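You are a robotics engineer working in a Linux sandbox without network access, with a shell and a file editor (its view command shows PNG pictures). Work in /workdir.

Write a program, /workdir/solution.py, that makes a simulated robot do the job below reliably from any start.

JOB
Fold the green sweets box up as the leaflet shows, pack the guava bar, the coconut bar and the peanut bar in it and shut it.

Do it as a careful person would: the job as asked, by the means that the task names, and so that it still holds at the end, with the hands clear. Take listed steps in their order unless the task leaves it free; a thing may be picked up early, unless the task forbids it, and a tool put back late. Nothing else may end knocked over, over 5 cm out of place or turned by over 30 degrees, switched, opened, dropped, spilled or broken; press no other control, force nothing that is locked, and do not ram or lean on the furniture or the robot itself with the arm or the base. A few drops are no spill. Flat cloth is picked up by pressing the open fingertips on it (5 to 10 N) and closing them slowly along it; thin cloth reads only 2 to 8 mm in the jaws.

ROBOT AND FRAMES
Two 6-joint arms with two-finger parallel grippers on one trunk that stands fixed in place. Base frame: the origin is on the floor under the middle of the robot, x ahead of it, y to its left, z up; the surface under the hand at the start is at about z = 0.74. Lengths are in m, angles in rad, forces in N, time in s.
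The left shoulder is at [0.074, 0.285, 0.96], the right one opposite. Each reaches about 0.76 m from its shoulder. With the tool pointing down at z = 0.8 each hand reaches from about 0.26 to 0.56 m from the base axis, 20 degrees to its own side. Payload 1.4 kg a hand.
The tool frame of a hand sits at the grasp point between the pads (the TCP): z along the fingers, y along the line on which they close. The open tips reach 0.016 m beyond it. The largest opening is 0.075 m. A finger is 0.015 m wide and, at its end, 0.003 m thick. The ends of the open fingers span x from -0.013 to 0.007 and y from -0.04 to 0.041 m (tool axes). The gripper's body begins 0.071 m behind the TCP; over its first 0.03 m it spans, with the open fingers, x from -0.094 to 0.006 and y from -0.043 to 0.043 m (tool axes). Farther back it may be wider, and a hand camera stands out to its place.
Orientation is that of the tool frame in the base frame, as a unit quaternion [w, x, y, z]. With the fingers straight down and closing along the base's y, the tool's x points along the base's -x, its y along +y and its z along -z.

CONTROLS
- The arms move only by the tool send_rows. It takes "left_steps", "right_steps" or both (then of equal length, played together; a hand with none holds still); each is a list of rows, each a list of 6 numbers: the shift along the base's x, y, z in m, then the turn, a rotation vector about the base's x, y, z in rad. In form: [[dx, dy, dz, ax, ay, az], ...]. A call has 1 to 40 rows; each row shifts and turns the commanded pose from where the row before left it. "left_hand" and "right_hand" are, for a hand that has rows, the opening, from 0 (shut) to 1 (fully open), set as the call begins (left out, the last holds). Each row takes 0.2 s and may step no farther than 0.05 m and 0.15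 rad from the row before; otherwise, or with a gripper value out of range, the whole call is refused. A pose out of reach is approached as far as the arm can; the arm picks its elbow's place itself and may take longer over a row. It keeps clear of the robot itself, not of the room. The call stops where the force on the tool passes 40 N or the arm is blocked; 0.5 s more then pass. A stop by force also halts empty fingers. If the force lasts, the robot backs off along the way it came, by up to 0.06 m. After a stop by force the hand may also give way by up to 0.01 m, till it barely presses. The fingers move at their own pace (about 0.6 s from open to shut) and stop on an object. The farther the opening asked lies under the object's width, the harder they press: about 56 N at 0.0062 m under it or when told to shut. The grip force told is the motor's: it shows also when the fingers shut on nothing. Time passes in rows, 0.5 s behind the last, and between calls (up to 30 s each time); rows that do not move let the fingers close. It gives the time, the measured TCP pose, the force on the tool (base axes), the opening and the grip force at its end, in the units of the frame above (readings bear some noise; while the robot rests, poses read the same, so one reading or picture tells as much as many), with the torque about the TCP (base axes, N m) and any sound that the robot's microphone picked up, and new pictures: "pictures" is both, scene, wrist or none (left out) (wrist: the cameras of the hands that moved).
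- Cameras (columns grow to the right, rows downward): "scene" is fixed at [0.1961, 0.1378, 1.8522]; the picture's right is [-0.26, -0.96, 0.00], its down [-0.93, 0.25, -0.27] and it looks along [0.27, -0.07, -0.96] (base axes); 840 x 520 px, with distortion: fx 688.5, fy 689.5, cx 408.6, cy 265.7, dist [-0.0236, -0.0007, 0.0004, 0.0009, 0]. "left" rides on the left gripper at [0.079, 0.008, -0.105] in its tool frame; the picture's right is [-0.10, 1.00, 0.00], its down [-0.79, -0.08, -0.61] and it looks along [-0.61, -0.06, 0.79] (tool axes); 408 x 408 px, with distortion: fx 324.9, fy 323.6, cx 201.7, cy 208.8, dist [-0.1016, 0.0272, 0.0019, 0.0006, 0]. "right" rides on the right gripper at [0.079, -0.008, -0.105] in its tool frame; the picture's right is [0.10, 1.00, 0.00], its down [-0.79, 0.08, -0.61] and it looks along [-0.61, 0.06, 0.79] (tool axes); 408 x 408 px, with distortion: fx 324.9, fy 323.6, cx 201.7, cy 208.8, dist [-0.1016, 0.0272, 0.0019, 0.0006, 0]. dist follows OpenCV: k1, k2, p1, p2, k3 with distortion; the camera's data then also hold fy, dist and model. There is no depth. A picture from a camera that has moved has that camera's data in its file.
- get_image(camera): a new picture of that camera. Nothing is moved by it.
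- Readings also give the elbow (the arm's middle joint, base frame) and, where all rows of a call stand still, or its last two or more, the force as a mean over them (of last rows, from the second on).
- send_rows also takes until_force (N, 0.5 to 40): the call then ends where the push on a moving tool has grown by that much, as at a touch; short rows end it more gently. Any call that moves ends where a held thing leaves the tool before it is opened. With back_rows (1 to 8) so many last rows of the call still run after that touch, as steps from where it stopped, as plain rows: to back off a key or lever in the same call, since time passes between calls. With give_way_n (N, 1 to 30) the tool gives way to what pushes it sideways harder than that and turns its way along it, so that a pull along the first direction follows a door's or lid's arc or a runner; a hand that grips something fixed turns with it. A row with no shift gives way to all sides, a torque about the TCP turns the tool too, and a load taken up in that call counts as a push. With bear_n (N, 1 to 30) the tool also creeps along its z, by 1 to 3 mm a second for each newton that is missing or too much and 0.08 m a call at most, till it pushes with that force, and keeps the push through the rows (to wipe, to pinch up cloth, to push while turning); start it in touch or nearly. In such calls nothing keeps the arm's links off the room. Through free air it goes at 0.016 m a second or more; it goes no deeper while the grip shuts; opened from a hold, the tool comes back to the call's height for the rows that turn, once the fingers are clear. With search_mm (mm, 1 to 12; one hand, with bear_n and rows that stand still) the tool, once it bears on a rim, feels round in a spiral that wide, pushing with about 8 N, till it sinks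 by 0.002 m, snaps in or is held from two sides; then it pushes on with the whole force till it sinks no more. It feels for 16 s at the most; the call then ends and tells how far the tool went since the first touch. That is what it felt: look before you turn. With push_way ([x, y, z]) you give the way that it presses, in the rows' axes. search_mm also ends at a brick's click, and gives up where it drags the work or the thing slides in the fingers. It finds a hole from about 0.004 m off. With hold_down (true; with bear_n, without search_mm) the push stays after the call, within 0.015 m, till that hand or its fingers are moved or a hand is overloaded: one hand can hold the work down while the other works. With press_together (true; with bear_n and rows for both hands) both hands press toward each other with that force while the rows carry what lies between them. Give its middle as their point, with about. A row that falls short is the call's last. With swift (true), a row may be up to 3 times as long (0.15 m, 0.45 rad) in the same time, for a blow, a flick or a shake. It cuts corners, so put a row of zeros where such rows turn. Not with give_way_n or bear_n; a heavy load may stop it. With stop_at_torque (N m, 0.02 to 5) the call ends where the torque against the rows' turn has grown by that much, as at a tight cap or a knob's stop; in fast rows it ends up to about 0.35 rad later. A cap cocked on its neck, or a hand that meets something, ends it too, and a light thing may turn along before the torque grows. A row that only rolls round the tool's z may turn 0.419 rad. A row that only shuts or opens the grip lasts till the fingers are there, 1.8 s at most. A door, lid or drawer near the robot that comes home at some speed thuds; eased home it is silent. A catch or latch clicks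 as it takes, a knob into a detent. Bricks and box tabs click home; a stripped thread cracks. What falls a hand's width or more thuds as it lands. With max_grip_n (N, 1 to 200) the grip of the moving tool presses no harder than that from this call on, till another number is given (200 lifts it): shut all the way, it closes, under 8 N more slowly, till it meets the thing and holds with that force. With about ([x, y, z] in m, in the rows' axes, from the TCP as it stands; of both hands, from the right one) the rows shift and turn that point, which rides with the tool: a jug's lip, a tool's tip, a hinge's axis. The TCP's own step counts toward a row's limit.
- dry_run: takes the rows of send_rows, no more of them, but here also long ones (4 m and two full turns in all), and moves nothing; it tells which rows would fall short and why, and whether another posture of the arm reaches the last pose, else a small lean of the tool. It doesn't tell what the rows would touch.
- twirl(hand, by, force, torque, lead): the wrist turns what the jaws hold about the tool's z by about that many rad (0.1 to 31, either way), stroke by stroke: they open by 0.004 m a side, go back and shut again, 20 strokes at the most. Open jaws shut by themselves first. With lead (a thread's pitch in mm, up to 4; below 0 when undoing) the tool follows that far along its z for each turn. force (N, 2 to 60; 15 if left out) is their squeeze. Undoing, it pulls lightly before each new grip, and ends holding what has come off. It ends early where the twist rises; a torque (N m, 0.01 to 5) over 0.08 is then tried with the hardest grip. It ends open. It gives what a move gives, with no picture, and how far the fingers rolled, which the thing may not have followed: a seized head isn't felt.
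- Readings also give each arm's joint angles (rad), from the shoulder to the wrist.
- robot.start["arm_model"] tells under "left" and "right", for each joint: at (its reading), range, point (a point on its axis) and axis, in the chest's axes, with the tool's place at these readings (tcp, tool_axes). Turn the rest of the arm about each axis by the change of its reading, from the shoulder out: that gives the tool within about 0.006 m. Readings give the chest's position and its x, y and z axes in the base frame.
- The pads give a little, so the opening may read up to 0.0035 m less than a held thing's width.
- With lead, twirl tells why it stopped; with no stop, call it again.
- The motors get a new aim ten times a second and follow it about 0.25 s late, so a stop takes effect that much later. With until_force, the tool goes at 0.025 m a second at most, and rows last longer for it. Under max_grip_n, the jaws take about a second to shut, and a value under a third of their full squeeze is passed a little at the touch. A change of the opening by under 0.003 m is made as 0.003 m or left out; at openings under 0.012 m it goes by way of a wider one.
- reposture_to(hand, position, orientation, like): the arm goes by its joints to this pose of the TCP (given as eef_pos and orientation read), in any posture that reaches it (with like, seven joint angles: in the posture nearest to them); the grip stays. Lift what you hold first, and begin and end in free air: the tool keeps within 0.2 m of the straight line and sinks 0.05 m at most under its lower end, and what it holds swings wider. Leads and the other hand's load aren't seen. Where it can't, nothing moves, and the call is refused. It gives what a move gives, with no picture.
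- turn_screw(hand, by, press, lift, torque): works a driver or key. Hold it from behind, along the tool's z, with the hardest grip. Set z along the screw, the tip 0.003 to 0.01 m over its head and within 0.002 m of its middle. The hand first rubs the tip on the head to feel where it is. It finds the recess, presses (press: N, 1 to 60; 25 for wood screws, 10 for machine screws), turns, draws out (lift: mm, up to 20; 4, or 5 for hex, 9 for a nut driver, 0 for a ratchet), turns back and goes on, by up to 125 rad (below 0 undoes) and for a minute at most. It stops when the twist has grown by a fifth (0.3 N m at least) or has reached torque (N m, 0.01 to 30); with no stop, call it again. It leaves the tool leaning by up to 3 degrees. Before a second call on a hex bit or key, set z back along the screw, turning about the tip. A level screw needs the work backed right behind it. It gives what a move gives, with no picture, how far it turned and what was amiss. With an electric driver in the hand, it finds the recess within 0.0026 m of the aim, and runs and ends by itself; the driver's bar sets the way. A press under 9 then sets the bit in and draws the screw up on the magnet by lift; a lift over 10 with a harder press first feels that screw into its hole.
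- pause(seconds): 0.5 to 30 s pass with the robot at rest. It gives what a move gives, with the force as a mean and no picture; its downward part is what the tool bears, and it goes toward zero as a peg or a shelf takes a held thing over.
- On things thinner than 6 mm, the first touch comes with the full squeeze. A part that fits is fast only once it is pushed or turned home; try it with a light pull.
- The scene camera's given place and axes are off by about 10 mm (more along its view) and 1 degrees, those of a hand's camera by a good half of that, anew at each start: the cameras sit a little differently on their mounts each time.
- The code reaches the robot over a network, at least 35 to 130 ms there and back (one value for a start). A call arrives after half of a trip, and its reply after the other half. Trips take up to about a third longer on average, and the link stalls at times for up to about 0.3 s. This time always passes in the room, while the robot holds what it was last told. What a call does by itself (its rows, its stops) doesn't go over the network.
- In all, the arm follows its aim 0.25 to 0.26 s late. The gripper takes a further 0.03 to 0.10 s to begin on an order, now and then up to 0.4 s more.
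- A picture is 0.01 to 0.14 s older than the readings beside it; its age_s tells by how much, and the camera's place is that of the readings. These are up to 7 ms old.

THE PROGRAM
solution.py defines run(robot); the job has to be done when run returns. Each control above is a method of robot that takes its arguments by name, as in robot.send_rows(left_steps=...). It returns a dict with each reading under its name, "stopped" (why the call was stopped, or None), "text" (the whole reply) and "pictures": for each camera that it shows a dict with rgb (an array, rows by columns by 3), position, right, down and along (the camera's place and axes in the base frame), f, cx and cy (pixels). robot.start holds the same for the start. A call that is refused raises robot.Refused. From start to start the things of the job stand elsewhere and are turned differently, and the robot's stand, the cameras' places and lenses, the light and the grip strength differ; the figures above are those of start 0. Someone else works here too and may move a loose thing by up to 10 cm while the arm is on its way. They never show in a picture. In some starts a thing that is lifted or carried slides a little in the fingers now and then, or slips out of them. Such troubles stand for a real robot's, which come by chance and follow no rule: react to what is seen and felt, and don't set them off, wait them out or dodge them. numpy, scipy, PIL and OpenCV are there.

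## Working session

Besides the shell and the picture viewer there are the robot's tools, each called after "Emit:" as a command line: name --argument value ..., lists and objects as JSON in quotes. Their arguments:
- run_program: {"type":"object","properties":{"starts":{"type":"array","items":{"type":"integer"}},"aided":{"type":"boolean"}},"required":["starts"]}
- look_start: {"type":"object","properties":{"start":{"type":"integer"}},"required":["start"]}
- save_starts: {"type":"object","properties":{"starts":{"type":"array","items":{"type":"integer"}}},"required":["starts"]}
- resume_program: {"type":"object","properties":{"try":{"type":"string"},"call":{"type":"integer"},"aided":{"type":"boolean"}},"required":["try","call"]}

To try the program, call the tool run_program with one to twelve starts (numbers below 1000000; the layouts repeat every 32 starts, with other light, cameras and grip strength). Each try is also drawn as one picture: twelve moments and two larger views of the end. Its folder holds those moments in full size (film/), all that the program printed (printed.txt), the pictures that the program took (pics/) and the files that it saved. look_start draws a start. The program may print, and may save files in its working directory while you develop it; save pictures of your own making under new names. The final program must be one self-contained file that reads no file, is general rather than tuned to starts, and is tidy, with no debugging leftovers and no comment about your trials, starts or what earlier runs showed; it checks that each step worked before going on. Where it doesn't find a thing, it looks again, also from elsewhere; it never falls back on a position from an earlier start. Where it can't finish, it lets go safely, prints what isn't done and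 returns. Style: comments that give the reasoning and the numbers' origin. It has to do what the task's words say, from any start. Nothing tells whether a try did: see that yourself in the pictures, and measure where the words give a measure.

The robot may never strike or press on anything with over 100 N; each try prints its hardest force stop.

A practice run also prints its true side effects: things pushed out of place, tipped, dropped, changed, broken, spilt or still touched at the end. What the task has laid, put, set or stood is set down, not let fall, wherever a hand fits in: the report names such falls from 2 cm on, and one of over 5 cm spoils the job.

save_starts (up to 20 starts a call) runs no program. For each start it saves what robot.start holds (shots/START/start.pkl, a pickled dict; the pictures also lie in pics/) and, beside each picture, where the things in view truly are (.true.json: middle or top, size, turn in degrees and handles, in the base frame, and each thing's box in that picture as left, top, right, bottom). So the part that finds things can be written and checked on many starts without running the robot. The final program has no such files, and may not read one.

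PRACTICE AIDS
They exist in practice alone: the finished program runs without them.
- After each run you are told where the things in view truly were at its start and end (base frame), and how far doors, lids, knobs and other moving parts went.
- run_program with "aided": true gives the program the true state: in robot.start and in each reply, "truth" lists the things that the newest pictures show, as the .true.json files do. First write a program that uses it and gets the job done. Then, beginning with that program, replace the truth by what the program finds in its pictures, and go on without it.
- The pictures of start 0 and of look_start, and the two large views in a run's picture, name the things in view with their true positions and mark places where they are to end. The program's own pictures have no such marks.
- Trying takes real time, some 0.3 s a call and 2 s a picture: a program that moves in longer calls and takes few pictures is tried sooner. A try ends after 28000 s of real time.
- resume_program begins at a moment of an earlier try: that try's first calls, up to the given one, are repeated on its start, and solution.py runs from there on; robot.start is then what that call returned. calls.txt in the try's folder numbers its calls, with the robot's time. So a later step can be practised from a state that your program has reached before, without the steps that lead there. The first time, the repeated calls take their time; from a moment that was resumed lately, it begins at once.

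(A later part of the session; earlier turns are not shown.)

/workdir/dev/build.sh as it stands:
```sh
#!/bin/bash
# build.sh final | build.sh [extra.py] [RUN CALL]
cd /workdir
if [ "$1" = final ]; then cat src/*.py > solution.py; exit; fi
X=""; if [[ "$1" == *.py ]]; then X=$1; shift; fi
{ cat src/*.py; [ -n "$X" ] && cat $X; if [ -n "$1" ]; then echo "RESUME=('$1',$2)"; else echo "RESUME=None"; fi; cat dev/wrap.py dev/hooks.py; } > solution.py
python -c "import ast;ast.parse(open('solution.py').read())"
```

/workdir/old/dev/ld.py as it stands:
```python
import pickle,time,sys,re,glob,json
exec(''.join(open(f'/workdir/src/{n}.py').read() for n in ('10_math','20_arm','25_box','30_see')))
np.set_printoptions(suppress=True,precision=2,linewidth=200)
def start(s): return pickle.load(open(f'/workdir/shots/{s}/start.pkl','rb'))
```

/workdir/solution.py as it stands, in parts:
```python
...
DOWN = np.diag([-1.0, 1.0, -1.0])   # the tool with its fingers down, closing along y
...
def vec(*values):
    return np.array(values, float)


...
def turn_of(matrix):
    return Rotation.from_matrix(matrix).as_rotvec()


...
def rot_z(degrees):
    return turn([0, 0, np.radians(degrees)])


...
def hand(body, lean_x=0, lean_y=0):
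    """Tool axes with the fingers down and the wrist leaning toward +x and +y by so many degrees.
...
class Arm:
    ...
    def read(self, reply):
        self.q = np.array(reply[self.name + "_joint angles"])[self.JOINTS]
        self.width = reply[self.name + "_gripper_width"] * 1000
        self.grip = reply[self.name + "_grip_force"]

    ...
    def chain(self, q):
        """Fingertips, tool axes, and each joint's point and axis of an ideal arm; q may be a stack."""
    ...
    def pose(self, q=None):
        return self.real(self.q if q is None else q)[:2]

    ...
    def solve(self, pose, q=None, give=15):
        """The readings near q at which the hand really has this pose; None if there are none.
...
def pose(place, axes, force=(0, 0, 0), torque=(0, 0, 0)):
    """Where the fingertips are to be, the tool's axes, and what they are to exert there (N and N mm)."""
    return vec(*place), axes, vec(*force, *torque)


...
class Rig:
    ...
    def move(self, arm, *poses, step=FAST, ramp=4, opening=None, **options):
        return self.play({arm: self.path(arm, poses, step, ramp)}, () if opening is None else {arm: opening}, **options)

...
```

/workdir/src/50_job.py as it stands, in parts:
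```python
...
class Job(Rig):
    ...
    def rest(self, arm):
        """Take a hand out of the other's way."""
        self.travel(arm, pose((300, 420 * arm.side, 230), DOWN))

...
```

View /workdir/v/m.png

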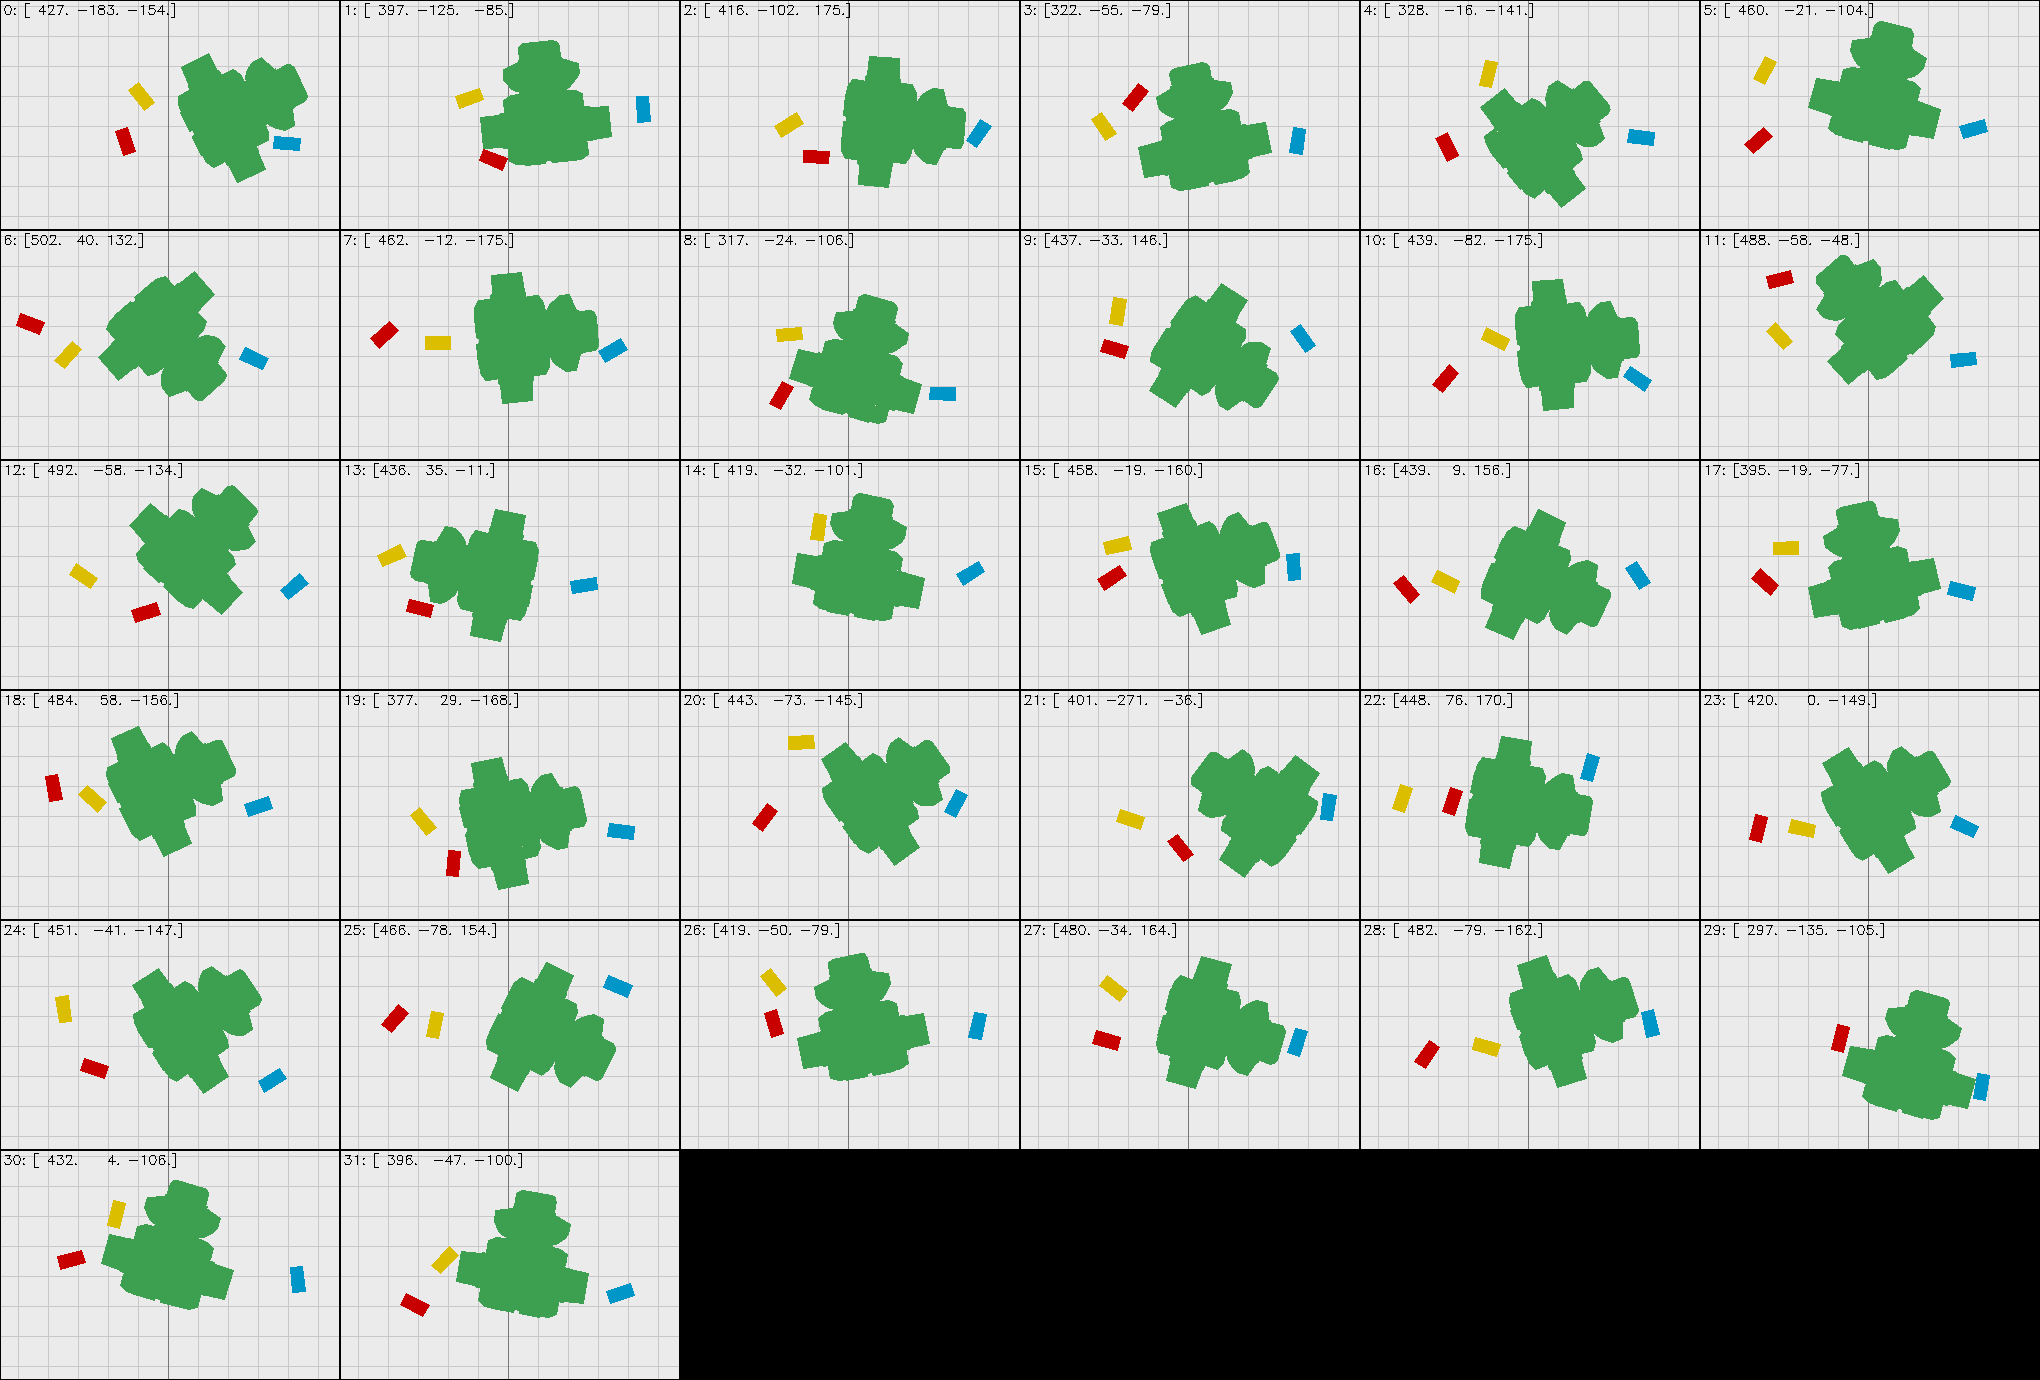

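```bash
cd /workdir; for f in e16 e17; do echo "#### $f"; cat dev/$f.py; done; grep -n "def on_panel" -A8 dev/geo.py; for r in 025 027 028; do echo "== $r"; cut -c1-170 runs/${r}_start15/printed.txt | head -24; done; ls runs/045_start15
```

```text
#### e16
RESUME=('035_start15',131)
def exp(x):
    L,R=x.left,x.right; a=R; s=1
    H=hand(90,0,-28)
    x.go(a,(71,-3,20,H),(71,-3,10,H),opening=36,step=6,tag='low')
    x.go(a,(78,-3,10,H),opening=0,wait=4,tag='squeeze'); print(a.width)
    if a.width>.012:
        x.go(a,(80,-3,10,H,(0,0,6)),wait=2,tag='up'); print(a.width)
        x.go(a,(80,-3,10,H),opening=a.width*1000+4,wait=2); x.go(a,(80,-3,10,H),opening=0,wait=3,tag='again'); print(a.width)
    x.go(a,(80,-3,10,H),opening=22,wait=3,tag='let')
    x.go(a,(80,-3,10,H),opening=45,wait=3,tag='let')
#### e17
RESUME=('036_start15',135)
def exp(x):
    L,R=x.left,x.right; a=R; s=1
    H=hand(90,0,-28)
    x.go(a,(80,-42,90,H),step=12,tag='out'); x.upd(x.reply)
    H=hand(10,28,-8)
    x.go(a,(68,-12,90,H),opening=0,step=12)
    x.go(a,(68,-12,66,H),step=6,tag='touch')
    for F in (8,16,24,32):
        x.go(a,(68,-12,64,H,(0,0,-F)),wait=2,tag=f'F{F}')
    x.go(a,(68,-12,66,H),(68,-12,90,H),step=12,tag='off')
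    print(set(k for r in x.log[-12:] for k in r if not k.startswith(('left','right'))))
== 025
4 drag [ 394.   14. -173.] want (0.39, 0.02, -183)
8 drag [ 392.   18. -178.] want (0.39, 0.02, -183)
17 front top 33,-75,21 g 35,-79,25 F 0,-2,27 F41 
   w 0.0698 0.0614
19 front off 34,-84,66 g 35,-87,63 F -2,2,-0 F16 
27 tuck top -2,243,19 g -0,246,25 F 0,2,26 F16 T47 BOX 0 2 -0 y0 t0
   w 0.07 0.0611
29 tuck off -3,253,65 g -0,254,63 F -1,0,-0 F16 T19 
31 ready -5,33,64 g 0,35,60 F 0,0,2 F16 
35 under 28,-105,0 g 30,-100,1 F -2,-7,3 F17 
36 f90 27,-63,46 g 30,-60,46 F 2,-5,-2 F82 
37 f175 27,-25,22 g 30,-22,8 F 1,-6,17 F144 LFE-18 RFE-18 
38 off -2,34,44 g 0,35,41 F 2,1,-1 F147 LFE-23 RFE-23 
== 027
39 R 0,305,41 g 0,305,40 F 3,-2,-0 F147 LFE-25 RFE-25 T19 
41 under 2,272,2 g 0,273,3 F -2,3,-0 F148 LFE-26 RFE-26 T19 
42 b20 2,238,111 g 0,238,113 F -2,3,-2 B18 F148 L12 LFE-27 RFE-27 T25 
43 b45 1,166,183 g 0,165,183 F -1,1,-0 B44 F148 L13 LFE-28 RFE-28 T28 
44 b75 2,58,215 g -0,60,213 F -0,2,-1 B76 F148 L11 LFE-28 RFE-28 T27 
45 b90 3,51,62 g 0,60,51 F 1,3,4 B96 F148 L2 LFE-28 RFE-28 T20 
46 b133 3,12,45 g -0,25,40 F 3,2,4 B136 F148 L2 LFE-28 RFE-28 T20 
47 Lout 29,-200,70 g 30,-200,70 F -2,-1,-1 B136 F89 LBE-2 RBE-2 RFE-13 T19 BOX 1 -0 -0 y1 t0
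48 b145 -1,-3,41 g -0,18,33 F 5,5,9 B140 F88 LBE-6 RBE-6 RFE-13 T19 BOX -3 -13 -0 y1 t0
49 b155 -1,-5,38 g -0,13,26 F 1,4,11 B143 F88 LBE-12 RBE-12 RFE-13 T19 BOX -3 -13 -0 y1 t0
50 b163 -0,-7,35 g 0,10,19 F 3,5,18 B146 F88 LBE-18 RBE-18 RFE-13 T19 BOX -3 -13 -0 y1 t0
52 rel 2,85,70 g -0,86,71 F 1,-0,-1 B91 F74 LBE-25 RBE-25 RFE-13 T19 BOX -1 -7 1 y1 t0
53 look -1,-159,201 g 0,-160,200 F 3,-0,0 B91 F74 LBE-25 RBE-25 T19 BOX -1 -7 1 y1 t0
54 end B91 F74 LBE-25 RBE-25 T19 BOX -1 -7 1 y1 t0
== 028
48 Lout 36,-60,67 g 30,-58,72 F 0,1,-2 B135 F89 L-3 LBE-2 RBE-2 RFE-13 T14 BOX 1 1 -0 y1 t0
49 press 2,35,23 g -0,17,32 F 2,3,16 B138 F89 L-7 LBE-3 RBE-3 RFE-13 T14 BOX 1 1 -0 y1 t0
50 lidback 29,-27,115 g 30,-30,112 F 1,-2,-2 B138 F89 L-20 LBE-5 RBE-5 RFE-13 T8 BOX 1 1 -0 y1 t0
51 Laway 31,-160,80 g 30,-160,80 F 0,-1,-1 B142 F89 L-7 LBE-11 RBE-11 RFE-13 T15 BOX 1 1 -0 y1 t0
52 rel 2,78,48 g -0,78,49 F 0,-0,0 B80 F88 L-7 LFE-13 RFE-13 T15 BOX 6 -27 -0 y1 t0
59 pinch 31,-58,39 g 30,-57,40 F 1,1,-0 B80 F89 L-7 LFE-13 RFE-13 
63 carried 29,-55,113 g 30,-57,110 F -0,0,-2 B76 F89 L-7 LFE-13 RFE-13 T15 BOX -5 1 -0 y0 t0
[   0.4   -0.  -111.7]
70 pinchR 45,-60,38 g 40,-57,42 F -0,1,-0 B76 F90 L-7 LFE-13 RFE-13 BOX 0 -3 1 y0 t0
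75 C LFE-13 RFE-13 BOX -3 -5 -0 y0 t0
[  0.4  -0.  -89.7]
calls.txt
film
film.png
log.pkl
pics
printed.txt
solution.py
```

```bash
cd /workdir; for r in 036 037 038 039 045; do echo "== $r"; cut -c1-190 runs/${r}_start15/printed.txt | head -40; done
```

```text
== 036
132 low 67,-2,14 g 71,-3,10 F 1,-0,1 B89 F90 LBE76 LFE92 RBE89 RFE90 RI56 RO89 RT98 
133 squeeze 79,-2,14 g 78,-3,10 F 1,0,2 F90 LBE76 LFE92 RBE90 RFE90 RI109 RO90 RT71 
0.0084
134 let 80,-2,13 g 80,-3,10 F -1,1,0 F90 LBE76 LFE92 RBE90 RFE90 RI103 RO90 RT76 
135 let 80,-2,13 g 80,-3,10 F -1,1,-0 F90 LBE76 LFE92 RBE90 RFE90 RI102 RO90 RT77 
== 037
136 out 82,-43,89 g 80,-42,90 F -0,2,-1 B89 LBE76 LFE92 RFE90 RI102 RO90 RT77 
138 touch 68,-12,67 g 68,-12,66 F 1,1,2 F90 LBE76 LFE92 RFE90 RI98 RO90 RT81  heard: click, click
139 F8 68,-13,65 g 68,-12,64 F -0,-1,11 F90 LBE76 LFE92 RFE90 RI98 RO90 RT81 
140 F16 69,-15,62 g 68,-12,64 F 0,0,18 F90 LBE76 LFE92 RFE90 RI86 RO90 RT94 
141 F24 72,-19,56 g 68,-12,64 F -1,-0,24 F90 LBE76 LFE92 RFE90 RI86 RO90 RT94 
142 F32 74,-18,55 g 68,-12,64 F -1,0,31 F90 LBE76 LFE92 RFE90 RI86 RO90 RT94 
143 off 66,-12,93 g 68,-12,90 F -0,2,-1 LBE76 LFE92 RFE90 RI86 RO90 RT93 
{'cmd', 'heard', 'truth', 'pictures', 'stopped', 'chest position', 't', 'push', 'chest axes', 'text', 'goal'}
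== 038
147 let -72,-41,94 g -71,-41,95 F 2,2,-0 B90 F90 L-2 LBE80 LFE92 RFE90 RT93 BOX 17 34 -0 y21 t0
154 pinch 28,-57,42 g 28,-57,42 F -1,-2,1 B90 F89 L-2 LFE92 RI86 RO90 RT93 BOX 2 2 3 y-1 t3
156 lifted 28,-57,63 g 28,-57,62 F -0,0,-2 B90 F89 L-2 LFE92 RI86 RO90 RT93 BOX 1 1 23 y-1 t2
157 under -201,-7,3 g -200,-8,4 F -1,-1,2 B90 F89 L-2 LBE80 LFE92 RI86 RO90 RT93 BOX 1 1 24 y-1 t2
158 down 31,-58,40 g 28,-57,42 F 1,1,11 B90 F89 L-2 LBE80 LFE92 LI2 LO5 LT3 RI86 RO90 RT93 BOX 2 0 2 y-1 t2
160 up -72,-7,111 g -72,-8,112 F -3,-2,1 F89 L-2 LBE90 LFE92 LI9 LO90 LT10 RI86 RO90 RT93 BOX 0 0 2 y-1 t2
161 over -41,-7,78 g -38,-8,81 F -4,1,2 F89 L-2 LBE90 LFE92 LI12 LO90 LT71 RI86 RO90 RT93 BOX 0 0 2 y-1 t2
162 open w63 -81,-5,56 g -66,-8,60 F -4,0,4 F87 LBE90 LFE92 LI7 LO39 LT105 RFE90 RI86 RO90 RT93 BOX 0 0 1 y-1 t0
163 roll122 w58 -92,-5,43 g -69,-8,46 F -3,2,4 F87 LBE88 LFE92 LI6 LO26 LT118 RFE90 RI86 RO90 RT93 BOX 0 0 1 y-1 t0
164 roll138 w48 -102,-5,31 g -71,-8,36 F -2,1,4 F87 LBE90 LFE88 LI6 LO14 LT130 RFE90 RI86 RO90 RT93 BOX 0 0 1 y-1 t0
165 low -86,-4,21 g -73,-3,10 F -1,-1,4 B91 F88 LBE102 LFE101 LI7 LO3 LT155 RFE90 RI87 RO90 RT93 BOX 0 0 -0 y-1 t0
166 squeeze -87,-0,28 g -79,-3,10 F 5,-2,9 B90 F86 LBE90 LFE90 LI9 LO-14 LT158 RFE90 RI87 RO90 RT93 BOX -2 2 6 y-1 t4
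0.0157
168 out -80,-42,88 g -80,-42,90 F -1,-0,-1 B90 F88 LBE90 LFE92 LO11 LT89 RI87 RO90 RT93 BOX -2 1 1 y0 t1
Traceback (most recent call last):
  File "solution.py", line 527, in run
    try: exp(x)
         ~~~^^^
  File "solution.py", line 718, in exp
    side_raise(x,-1,lambda up,F:(28,-57,42+20*up,HP,(0,0,-F))); roll(x,-1)
                                                                ~~~~^^^^^^
  File "solution.py", line 683, in roll
    x.go(a,M(s,68,-12,80,H),opening=0,step=12)
    ~~~~^^^^^^^^^^^^^^^^^^^^^^^^^^^^^^^^^^^^^^
  File "solution.py", line 548, in go
    ok=s.move(a,*[s.P(*p) for p in ps],step=step*MM,opening=None if opening is None else opening*MM,pictures=k.pop('pictures','wrist' if tag else None),**k)
  File "solution.py", line 468, in move
    goals = self.path(arm, poses, step, ramp) or [(arm.goal, arm.push)]
            ~~~~~~~~~^^^^^^^^^^^^^^^^^^^^^^^^
  File "solution.py", line 422, in path
    raise Trouble(f"the {arm.name} hand cannot reach {pose[0].round(3)} {q}")
<run_path>.Trouble: the left hand cannot reach [0.4 0.  0.8] [0.5 0.5 2.1 0.2 1.4 2.1]
== 039
158 down 30,-59,41 g 28,-57,42 F 1,1,14 B90 F89 L-2 LBE80 LFE92 LI2 LO5 LT2 RI86 RO90 RT93 BOX 2 -1 3 y-1 t2
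159 w0 -184,-7,48 g -182,-8,48 F -2,2,-1 B90 F89 LBE80 LFE92 LI11 LO18 LT12 RBE90 RI86 RO90 RT93 BOX 0 0 3 y-1 t2
160 w0 -133,-8,94 g -135,-8,94 F -3,-1,-2 F89 LBE86 LFE92 LI6 LO58 LT7 RBE90 RI86 RO90 RT93 BOX 0 0 3 y-1 t2
161 w58 -147,-4,80 g -150,-4,79 F 1,1,2 F89 LBE88 LFE92 LI5 LO66 LT5 RBE90 RI86 RO90 RT93 BOX 0 0 3 y-1 t2
162 w58 -81,-6,86 g -82,-5,88 F -4,-1,1 F89 L-2 LBE90 LFE92 LI13 LO90 LT41 RI86 RO90 RT93 BOX 0 0 2 y-1 t2
163 w58 -72,-6,55 g -65,-8,60 F -5,-2,4 B88 F89 L-2 LFE92 LI11 LO90 LT99 RI86 RO90 RT93 BOX 0 0 2 y-1 t2
164 w50 -64,-6,43 g -63,-8,43 F -1,-1,3 B88 F89 L-2 LFE92 LI25 LO90 LT100 RI86 RO90 RT93 BOX 0 0 2 y-1 t1
165 w42 -62,-5,34 g -64,-8,29 F -3,0,3 B88 F88 L-2 LFE91 LI37 LO90 LT100 RI86 RO90 RT93 BOX 0 0 1 y-1 t1
166 low -69,-1,16 g -72,-3,10 F -1,-2,3 B88 F88 L-2 LFE90 LI55 LO90 LT99 RI86 RO90 RT93 BOX 0 0 1 y-1 t0
167 squeeze -80,1,18 g -79,-3,10 F -0,-1,2 B88 F87 LBE90 LFE90 LI108 LO90 LT73 RFE90 RI86 RO90 RT93 BOX 0 1 -0 y-1 t0
0.0085
169 out -81,-42,88 g -80,-42,90 F -0,-1,-1 F88 LBE90 LFE90 LI100 LO90 LT80 RFE90 RI86 RO90 RT93 BOX 0 1 1 y-1 t0
171 seat -72,-18,62 g -69,-15,66 F 1,0,12 F87 LBE90 LFE90 LI98 LO90 LT82 RFE90 RI86 RO90 RT93  heard: click, click
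172 off -90,-32,109 g -90,-30,110 F 1,1,-2 B89 F89 LBE90 LFE90 LI98 LO90 LT82 RI86 RO90 RT93 BOX 0 0 2 y0 t1
175 free 150,-60,139 g 150,-60,140 F -2,-3,0 F89 L-2 LBE90 LFE90 LI98 LO90 LT82 RO90 RT93 BOX 2 -1 -0 y-1 t0
guava bar 0.0418 8.4
192 set 2,3,10 g -0,2,6 F 0,0,1 F90 L5 LBE90 LFE90 LI98 LO90 LT82 RT93 T20 BOX 149 22 -0 y-4 t0
0.0418
coconut bar 0.0418 6.7
210 set -1,2,24 g 0,2,23 F -1,3,-0 B91 F90 L5 LI98 LO90 LT82 RI86 RO90 RT93 T19 BOX 148 21 -0 y-4 t0
0.0418
peanut bar 0.0418 5.9
stopped: None ['left hand out of reach, approached as far as the arm can: row 5 (row 5: the arm would meet the other arm; short by 0.011 m and 0.0 rad)']
stopped: None ['left hand out of reach, approached as far as the arm can: row 1 (row 1: the arm would meet the other arm; short by 0.012 m and 0.017 rad)']
225 set -2,1,64 g -2,1,64 F -1,0,0 F90 L5 LI98 LO90 LT82 RFE90 RI86 RT93 T19 BOX 148 21 -0 y-4 t0
0.0418
stopped: None ['left hand out of reach, approached as far as the arm can: row 1 (row 1: the arm would meet the other arm; short by 0.032 m and 0.017 rad)']
229 packed F90 L5 LI98 LT82 RFE90 RI86 RO90 RT93 T19 BOX 148 21 -0 y-4 t0
== 045
241 pinch -12,-59,39 g -10,-57,42 F 1,2,9 B89 F90 L-4 LI98 LO90 LT82 RI86 RO90 RT93 T45 
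246 w45 100,50,110 g 99,51,111 F 3,5,-0 B91 F91 L8 LI98 LO90 LT82 RI86 RO90 RT93 RW43 T45 BOX 0 0 2 y0 t1
247 w125 54,58,122 g 55,57,118 F 2,-3,-1 B90 F90 L-3 LFE90 LI98 LO90 LT82 RI86 RO90 RT93 RW125 T45 
249 sq 37,55,116 g 32,55,116 F 2,-3,1 B90 F90 L-2 LO90 LT82 RI87 RO90 RT93 RW166 T45 
0.0127 0.8
251 rel 93,47,115 g 92,48,116 F -1,-2,1 B90 F90 LBE90 LFE90 LI97 LO90 LT82 RI87 RO90 RT93 RW88 
252 away 175,-2,128 g 175,-0,130 F 1,4,-2 B90 F90 LI97 LO90 LT82 RI87 RO90 RT93 RW88 
255 free -200,-61,162 g -200,-60,160 F -0,-1,-1 B90 LI97 LO90 LT82 RI87 RO90 RT93 RW88 T45 
263 pinch 15,-58,38 g 10,-57,42 F -1,-1,14 B90 F90 LI97 LO90 LT82 RI87 RO90 RT93 RW88 T45 BOX -0 -2 -0 y-1 t0
267 w45 -101,50,108 g -99,51,111 F -3,4,-2 B91 F91 L7 LI97 LO90 LT82 LW40 RFE90 RI87 RO90 RT93 RW88 BOX 0 0 1 y1 t0
268 w125 -55,60,120 g -55,57,118 F -3,-3,0 B90 F90 L-3 LBE90 LI97 LO90 LT82 LW126 RI87 RO90 RT93 T45 BOX 0 0 -0 y1 t0
270 sq -36,55,114 g -32,55,116 F -0,-4,1 B90 F90 L-3 LBE90 LI97 LO90 LT82 LW166 RI87 RO90 RT93 T45 BOX 0 0 -0 y1 t0
0.0128 0.3
272 rel -91,46,114 g -92,48,116 F 1,2,-1 B90 F90 LI97 LO90 LT82 LW89 RBE90 RFE90 RI87 RO90 RT93 BOX -0 -1 -0 y1 t0
273 away -175,1,131 g -175,-0,130 F -0,3,0 B90 F90 LI97 LO90 LT82 LW89 RI87 RO90 RT93 RW88 T45 BOX 0 0 -0 y1 t0
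276 free 201,-60,158 g 200,-60,160 F -1,-2,-1 B90 F90 LI97 LO90 LT82 LW89 RI87 RO90 RT92 RW88 T45 BOX 0 0 -0 y1 t0
277 done -221,-111,172 g -220,-110,170 F 1,1,1 F90 LI97 LO90 LT82 LW89 RI87 RO90 RT92 RW88 T45 
281 t65 1,30,189 g -0,33,192 F -2,4,2 B91 F90 L10 LO90 LT82 LW89 RI87 RO90 RT92 RW88 T68 
282 t98 2,21,156 g -0,13,153 F -0,-0,4 B91 F90 L17 LO90 LT82 LW89 RI87 RO90 RT92 RW88 T105 
283 t113 -0,12,146 g 0,1,136 F -1,2,2 B91 F90 L16 LI97 LT82 LW89 RI87 RO90 RT92 RW88 T117 
284 vee -1,8,144 g -0,-3,133 F 1,4,2 B91 F90 L17 LI97 LT82 LW89 RI87 RO90 RT92 RW88 T117 
0.0402 3.1
stopped: stopped in row 3 (right hand): the held thing left the tool; the commanded pose is now the measured one []
285 l52 -0,3,141 g -0,3,141 F 1,-0,2 B91 F90 L22 LI97 LT82 LW89 RI87 RO90 RT92 RW88 T118 
286 l67 -3,-22,100 g 0,-30,84 F -0,1,2 F90 L52 LFE90 LI97 LT82 LW89 RI87 RO90 RT92 RW88 T124 
287 open -2,-31,90 g -0,-35,84 F 2,-2,4 B91 F89 L62 LFE90 LT82 LW89 RI87 RO90 RT92 RW88 T105 
288 l78 -3,-40,79 g -0,-45,78 F -0,-1,2 B91 F89 L75 LO90 LT82 LW89 RI87 RO90 RT92 RW89 T101 
289 home -1,-42,64 g -0,-47,67 F 0,-2,6 F89 L91 LFE90 LI97 LT82 LW89 RI87 RO90 RT92 RW89 T88 
290 up -1,-44,89 g 0,-42,92 F 0,-1,-1 F89 L91 LI97 LO90 LT82 LW89 RI87 RO90 RT92 RW89 T88 
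291 away 199,-61,161 g 200,-60,160 F -1,-3,-2 F89 L91 LI97 LO90 LT82 LW89 RI87 RO90 RT92 RW89 T88 
293 end B91 F89 L91 LI97 LO90 LT82 LW89 RI87 RO90 RT92 RW89 T88 
```

```bash
cd /workdir; cat > dev/trunk.py <<'E'
def run(robot):
    rob=robot.robot; job=Job(robot); job.rest(job.right); a=job.left
    job.move(a,pose((400,100,150),DOWN))
    for body,lean in ((0,32),(0,0),(-40,32),(40,32),(-40,0)):
      out=[]
      for y in (-100,0,100,200,300,400):
        H=rot_z(body)@hand(0,-lean); p0,R0=a.chain(a.command)[:2]; last=None; why=''
        for x in range(400,150,-15):
            p=vec(x,y,8)
            if a.solve((p,H),give=3) is None: why='ik'; break
            r=rob.dry_run(left_steps=[np.r_[((p-H[:,2]*16)-(p0-R0[:,2]*16))/1000,turn_of(H@R0.T)].tolist()])
            if 'short' in r['text']: why=re.findall(r'row \d+: ([^;]*)',r['text'])[:1]; break
            last=x,int((p+H@a.bracket[0])[0])
        out.append((y,last,str(why)[-14:]))
      print(body,lean,*out)
    print(r['text'][:300])
E
dev/build.sh dev/trunk.py; python -c "exec(open('solution.py').read())"
```

```text
(no output)
```

Emit:
run_program --starts '[15]' --aided true

```text
start 15: the program ran to its end; ended at 29 s after 298 calls; force stops 0; side effects: none; picture: runs/047_start15/film.png
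truly, at the start (base frame, m): green sweets box middle [0.458, -0.019, 0.741], turned -160.0 degrees; guava bar middle [0.429, 0.255, 0.748], turned -56.0 degrees; green sweets box inside top [0.459, -0.022, 0.743], turned -160.0 degrees; coconut bar middle [0.465, -0.351, 0.748], turned -177.0 degrees; peanut bar middle [0.536, 0.236, 0.748], turned -78.0 degrees; green sweets box right inner wall middle [0.285, -0.083, 0.741], turned to -0.0 degrees (shut 90.0, open 0.0); green sweets box right wall top middle [0.317, -0.071, 0.741], turned to -0.0 degrees (shut 90.0, open 0.0); green sweets box right outer wall middle [0.35, -0.059, 0.741], turned to -0.0 degrees (shut 90.0, open 0.0); green sweets box right back ear middle [0.39, -0.136, 0.741], turned to 0.0 degrees (shut 90.0, open 0.0); green sweets box right lid wing middle [0.429, -0.216, 0.741], turned to 0.0 degrees (shut 90.0, open 0.0); green sweets box right front ear middle [0.329, 0.026, 0.741], turned to -0.0 degrees (shut 90.0, open 0.0); green sweets box back wall middle [0.489, -0.101, 0.741], turned to -0.0 degrees (shut 90.0, open 0.0); green sweets box lid middle [0.519, -0.182, 0.741], turned to -0.0 degrees (shut 90.0, open 0.0); green sweets box front wall middle [0.427, 0.064, 0.741], turned to 0.0 degrees (shut 90.0, open 0.0); green sweets box tuck flap middle [0.547, -0.26, 0.741], turned to -0.0 degrees (shut 90.0, open 0.0); green sweets box left back ear middle [0.586, -0.063, 0.741], turned to 0.0 degrees (shut 90.0, open 0.0)
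truly, at the end (base frame, m): green sweets box middle [0.458, -0.019, 0.741], turned -160.0 degrees; guava bar middle [0.429, 0.255, 0.748], turned -56.0 degrees; green sweets box inside top [0.459, -0.022, 0.743], turned -160.0 degrees; coconut bar middle [0.465, -0.351, 0.748], turned -177.0 degrees; peanut bar middle [0.536, 0.236, 0.748], turned -78.0 degrees; green sweets box front wall middle [0.427, 0.064, 0.741], turned to 0.0 degrees (shut 90.0, open 0.0); green sweets box right front ear middle [0.329, 0.026, 0.741], turned to -0.0 degrees (shut 90.0, open 0.0); green sweets box right outer wall middle [0.35, -0.059, 0.741], turned to -0.0 degrees (shut 90.0, open 0.0); green sweets box left outer wall middle [0.566, 0.021, 0.741], turned to -0.0 degrees (shut 90.0, open 0.0); green sweets box right wall top middle [0.317, -0.071, 0.741], turned to -0.0 degrees (shut 90.0, open 0.0); green sweets box left wall top middle [0.598, 0.034, 0.741], turned to 0.0 degrees (shut 90.0, open 0.0); green sweets box right inner wall middle [0.285, -0.083, 0.741], turned to -0.0 degrees (shut 90.0, open 0.0); green sweets box back wall middle [0.489, -0.101, 0.741], turned to -0.0 degrees (shut 90.0, open 0.0); green sweets box right back ear middle [0.39, -0.136, 0.741], turned to 0.0 degrees (shut 90.0, open 0.0); green sweets box left inner wall middle [0.63, 0.046, 0.741], turned to 0.0 degrees (shut 90.0, open 0.0); green sweets box left back ear middle [0.586, -0.063, 0.741], turned to 0.0 degrees (shut 90.0, open 0.0)
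truly, parts that move: green sweets box right inner wall turns from 90 (shut) to 0 (open) degrees: -0 at the start, -0 to -0 on the way, -0 at the end; green sweets box right wall top turns from 90 (shut) to 0 (open) degrees: -0 at the start, -0 to -0 on the way, -0 at the end; green sweets box right outer wall turns from 90 (shut) to 0 (open) degrees: -0 at the start, -0 to -0 on the way, -0 at the end; green sweets box right back ear turns from 90 (shut) to 0 (open) degrees: 0 at the start, 0 to 0 on the way, 0 at the end; green sweets box right lid wing turns from 90 (shut) to 0 (open) degrees: 0 at the start, 0 to 0 on the way, 0 at the end; green sweets box right front ear turns from 90 (shut) to 0 (open) degrees: -0 at the start, -0 to -0 on the way, -0 at the end; green sweets box back wall turns from 90 (shut) to 0 (open) degrees: -0 at the start, -0 to -0 on the way, -0 at the end; green sweets box lid turns from 90 (shut) to 0 (open) degrees: -0 at the start, -0 to -0 on the way, -0 at the end
0 32 (-100, (325, 193), 'robot\'s body"]') (0, (325, 193), 'robot\'s body"]') (100, (325, 193), 'robot\'s body"]') (200, (325, 193), 'robot\'s body"]') (300, (325, 193), 'robot\'s body"]') (400, (325, 193), 'robot\'s body"]')
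0 0 (-100, None, 'ik') (0, (175, 95), 'robot\'s body"]') (100, (175, 95), 'robot\'s body"]') (200, (190, 110), 'robot\'s body"]') (300, (205, 125), 'robot\'s body"]') (400, (190, 110), 'robot\'s body"]')
-40 32 (-100, (295, 198), 'robot\'s body"]') (0, (295, 198), 'robot\'s body"]') (100, (295, 198), 'robot\'s body"]') (200, (295, 198), 'robot\'s body"]') (300, (295, 198), 'robot\'s body"]') (400, (280, 183), 'robot\'s body"]')
40 32 (-100, (310, 204), 'robot\'s body"]') (0, (310, 204), 'robot\'s body"]') (100, (310, 204), 'robot\'s body"]') (200, (310, 204), 'robot\'s body"]') (300, (310, 204), 'robot\'s body"]') (400, (310, 204), 'robot\'s body"]')
-40 0 (-100, None, 'ik') (0, (220, 163), 'robot\'s body"]') (100, (220, 163), 'robot\'s body"]') (200, (220, 163), 'robot\'s body"]') (300, (220, 163), 'robot\'s body"]') (400, (220, 163), 'robot\'s body"]')
left hand would fall short: row 1 (row 1: the arm would meet the robot's body; short by 0.007 m and 0.017 rad; no clear posture reaches the last pose from here; it does with the tool turned by [-0.192, 0.175, 0.0] rad about the base axes)
calls 2 t 6.1
```

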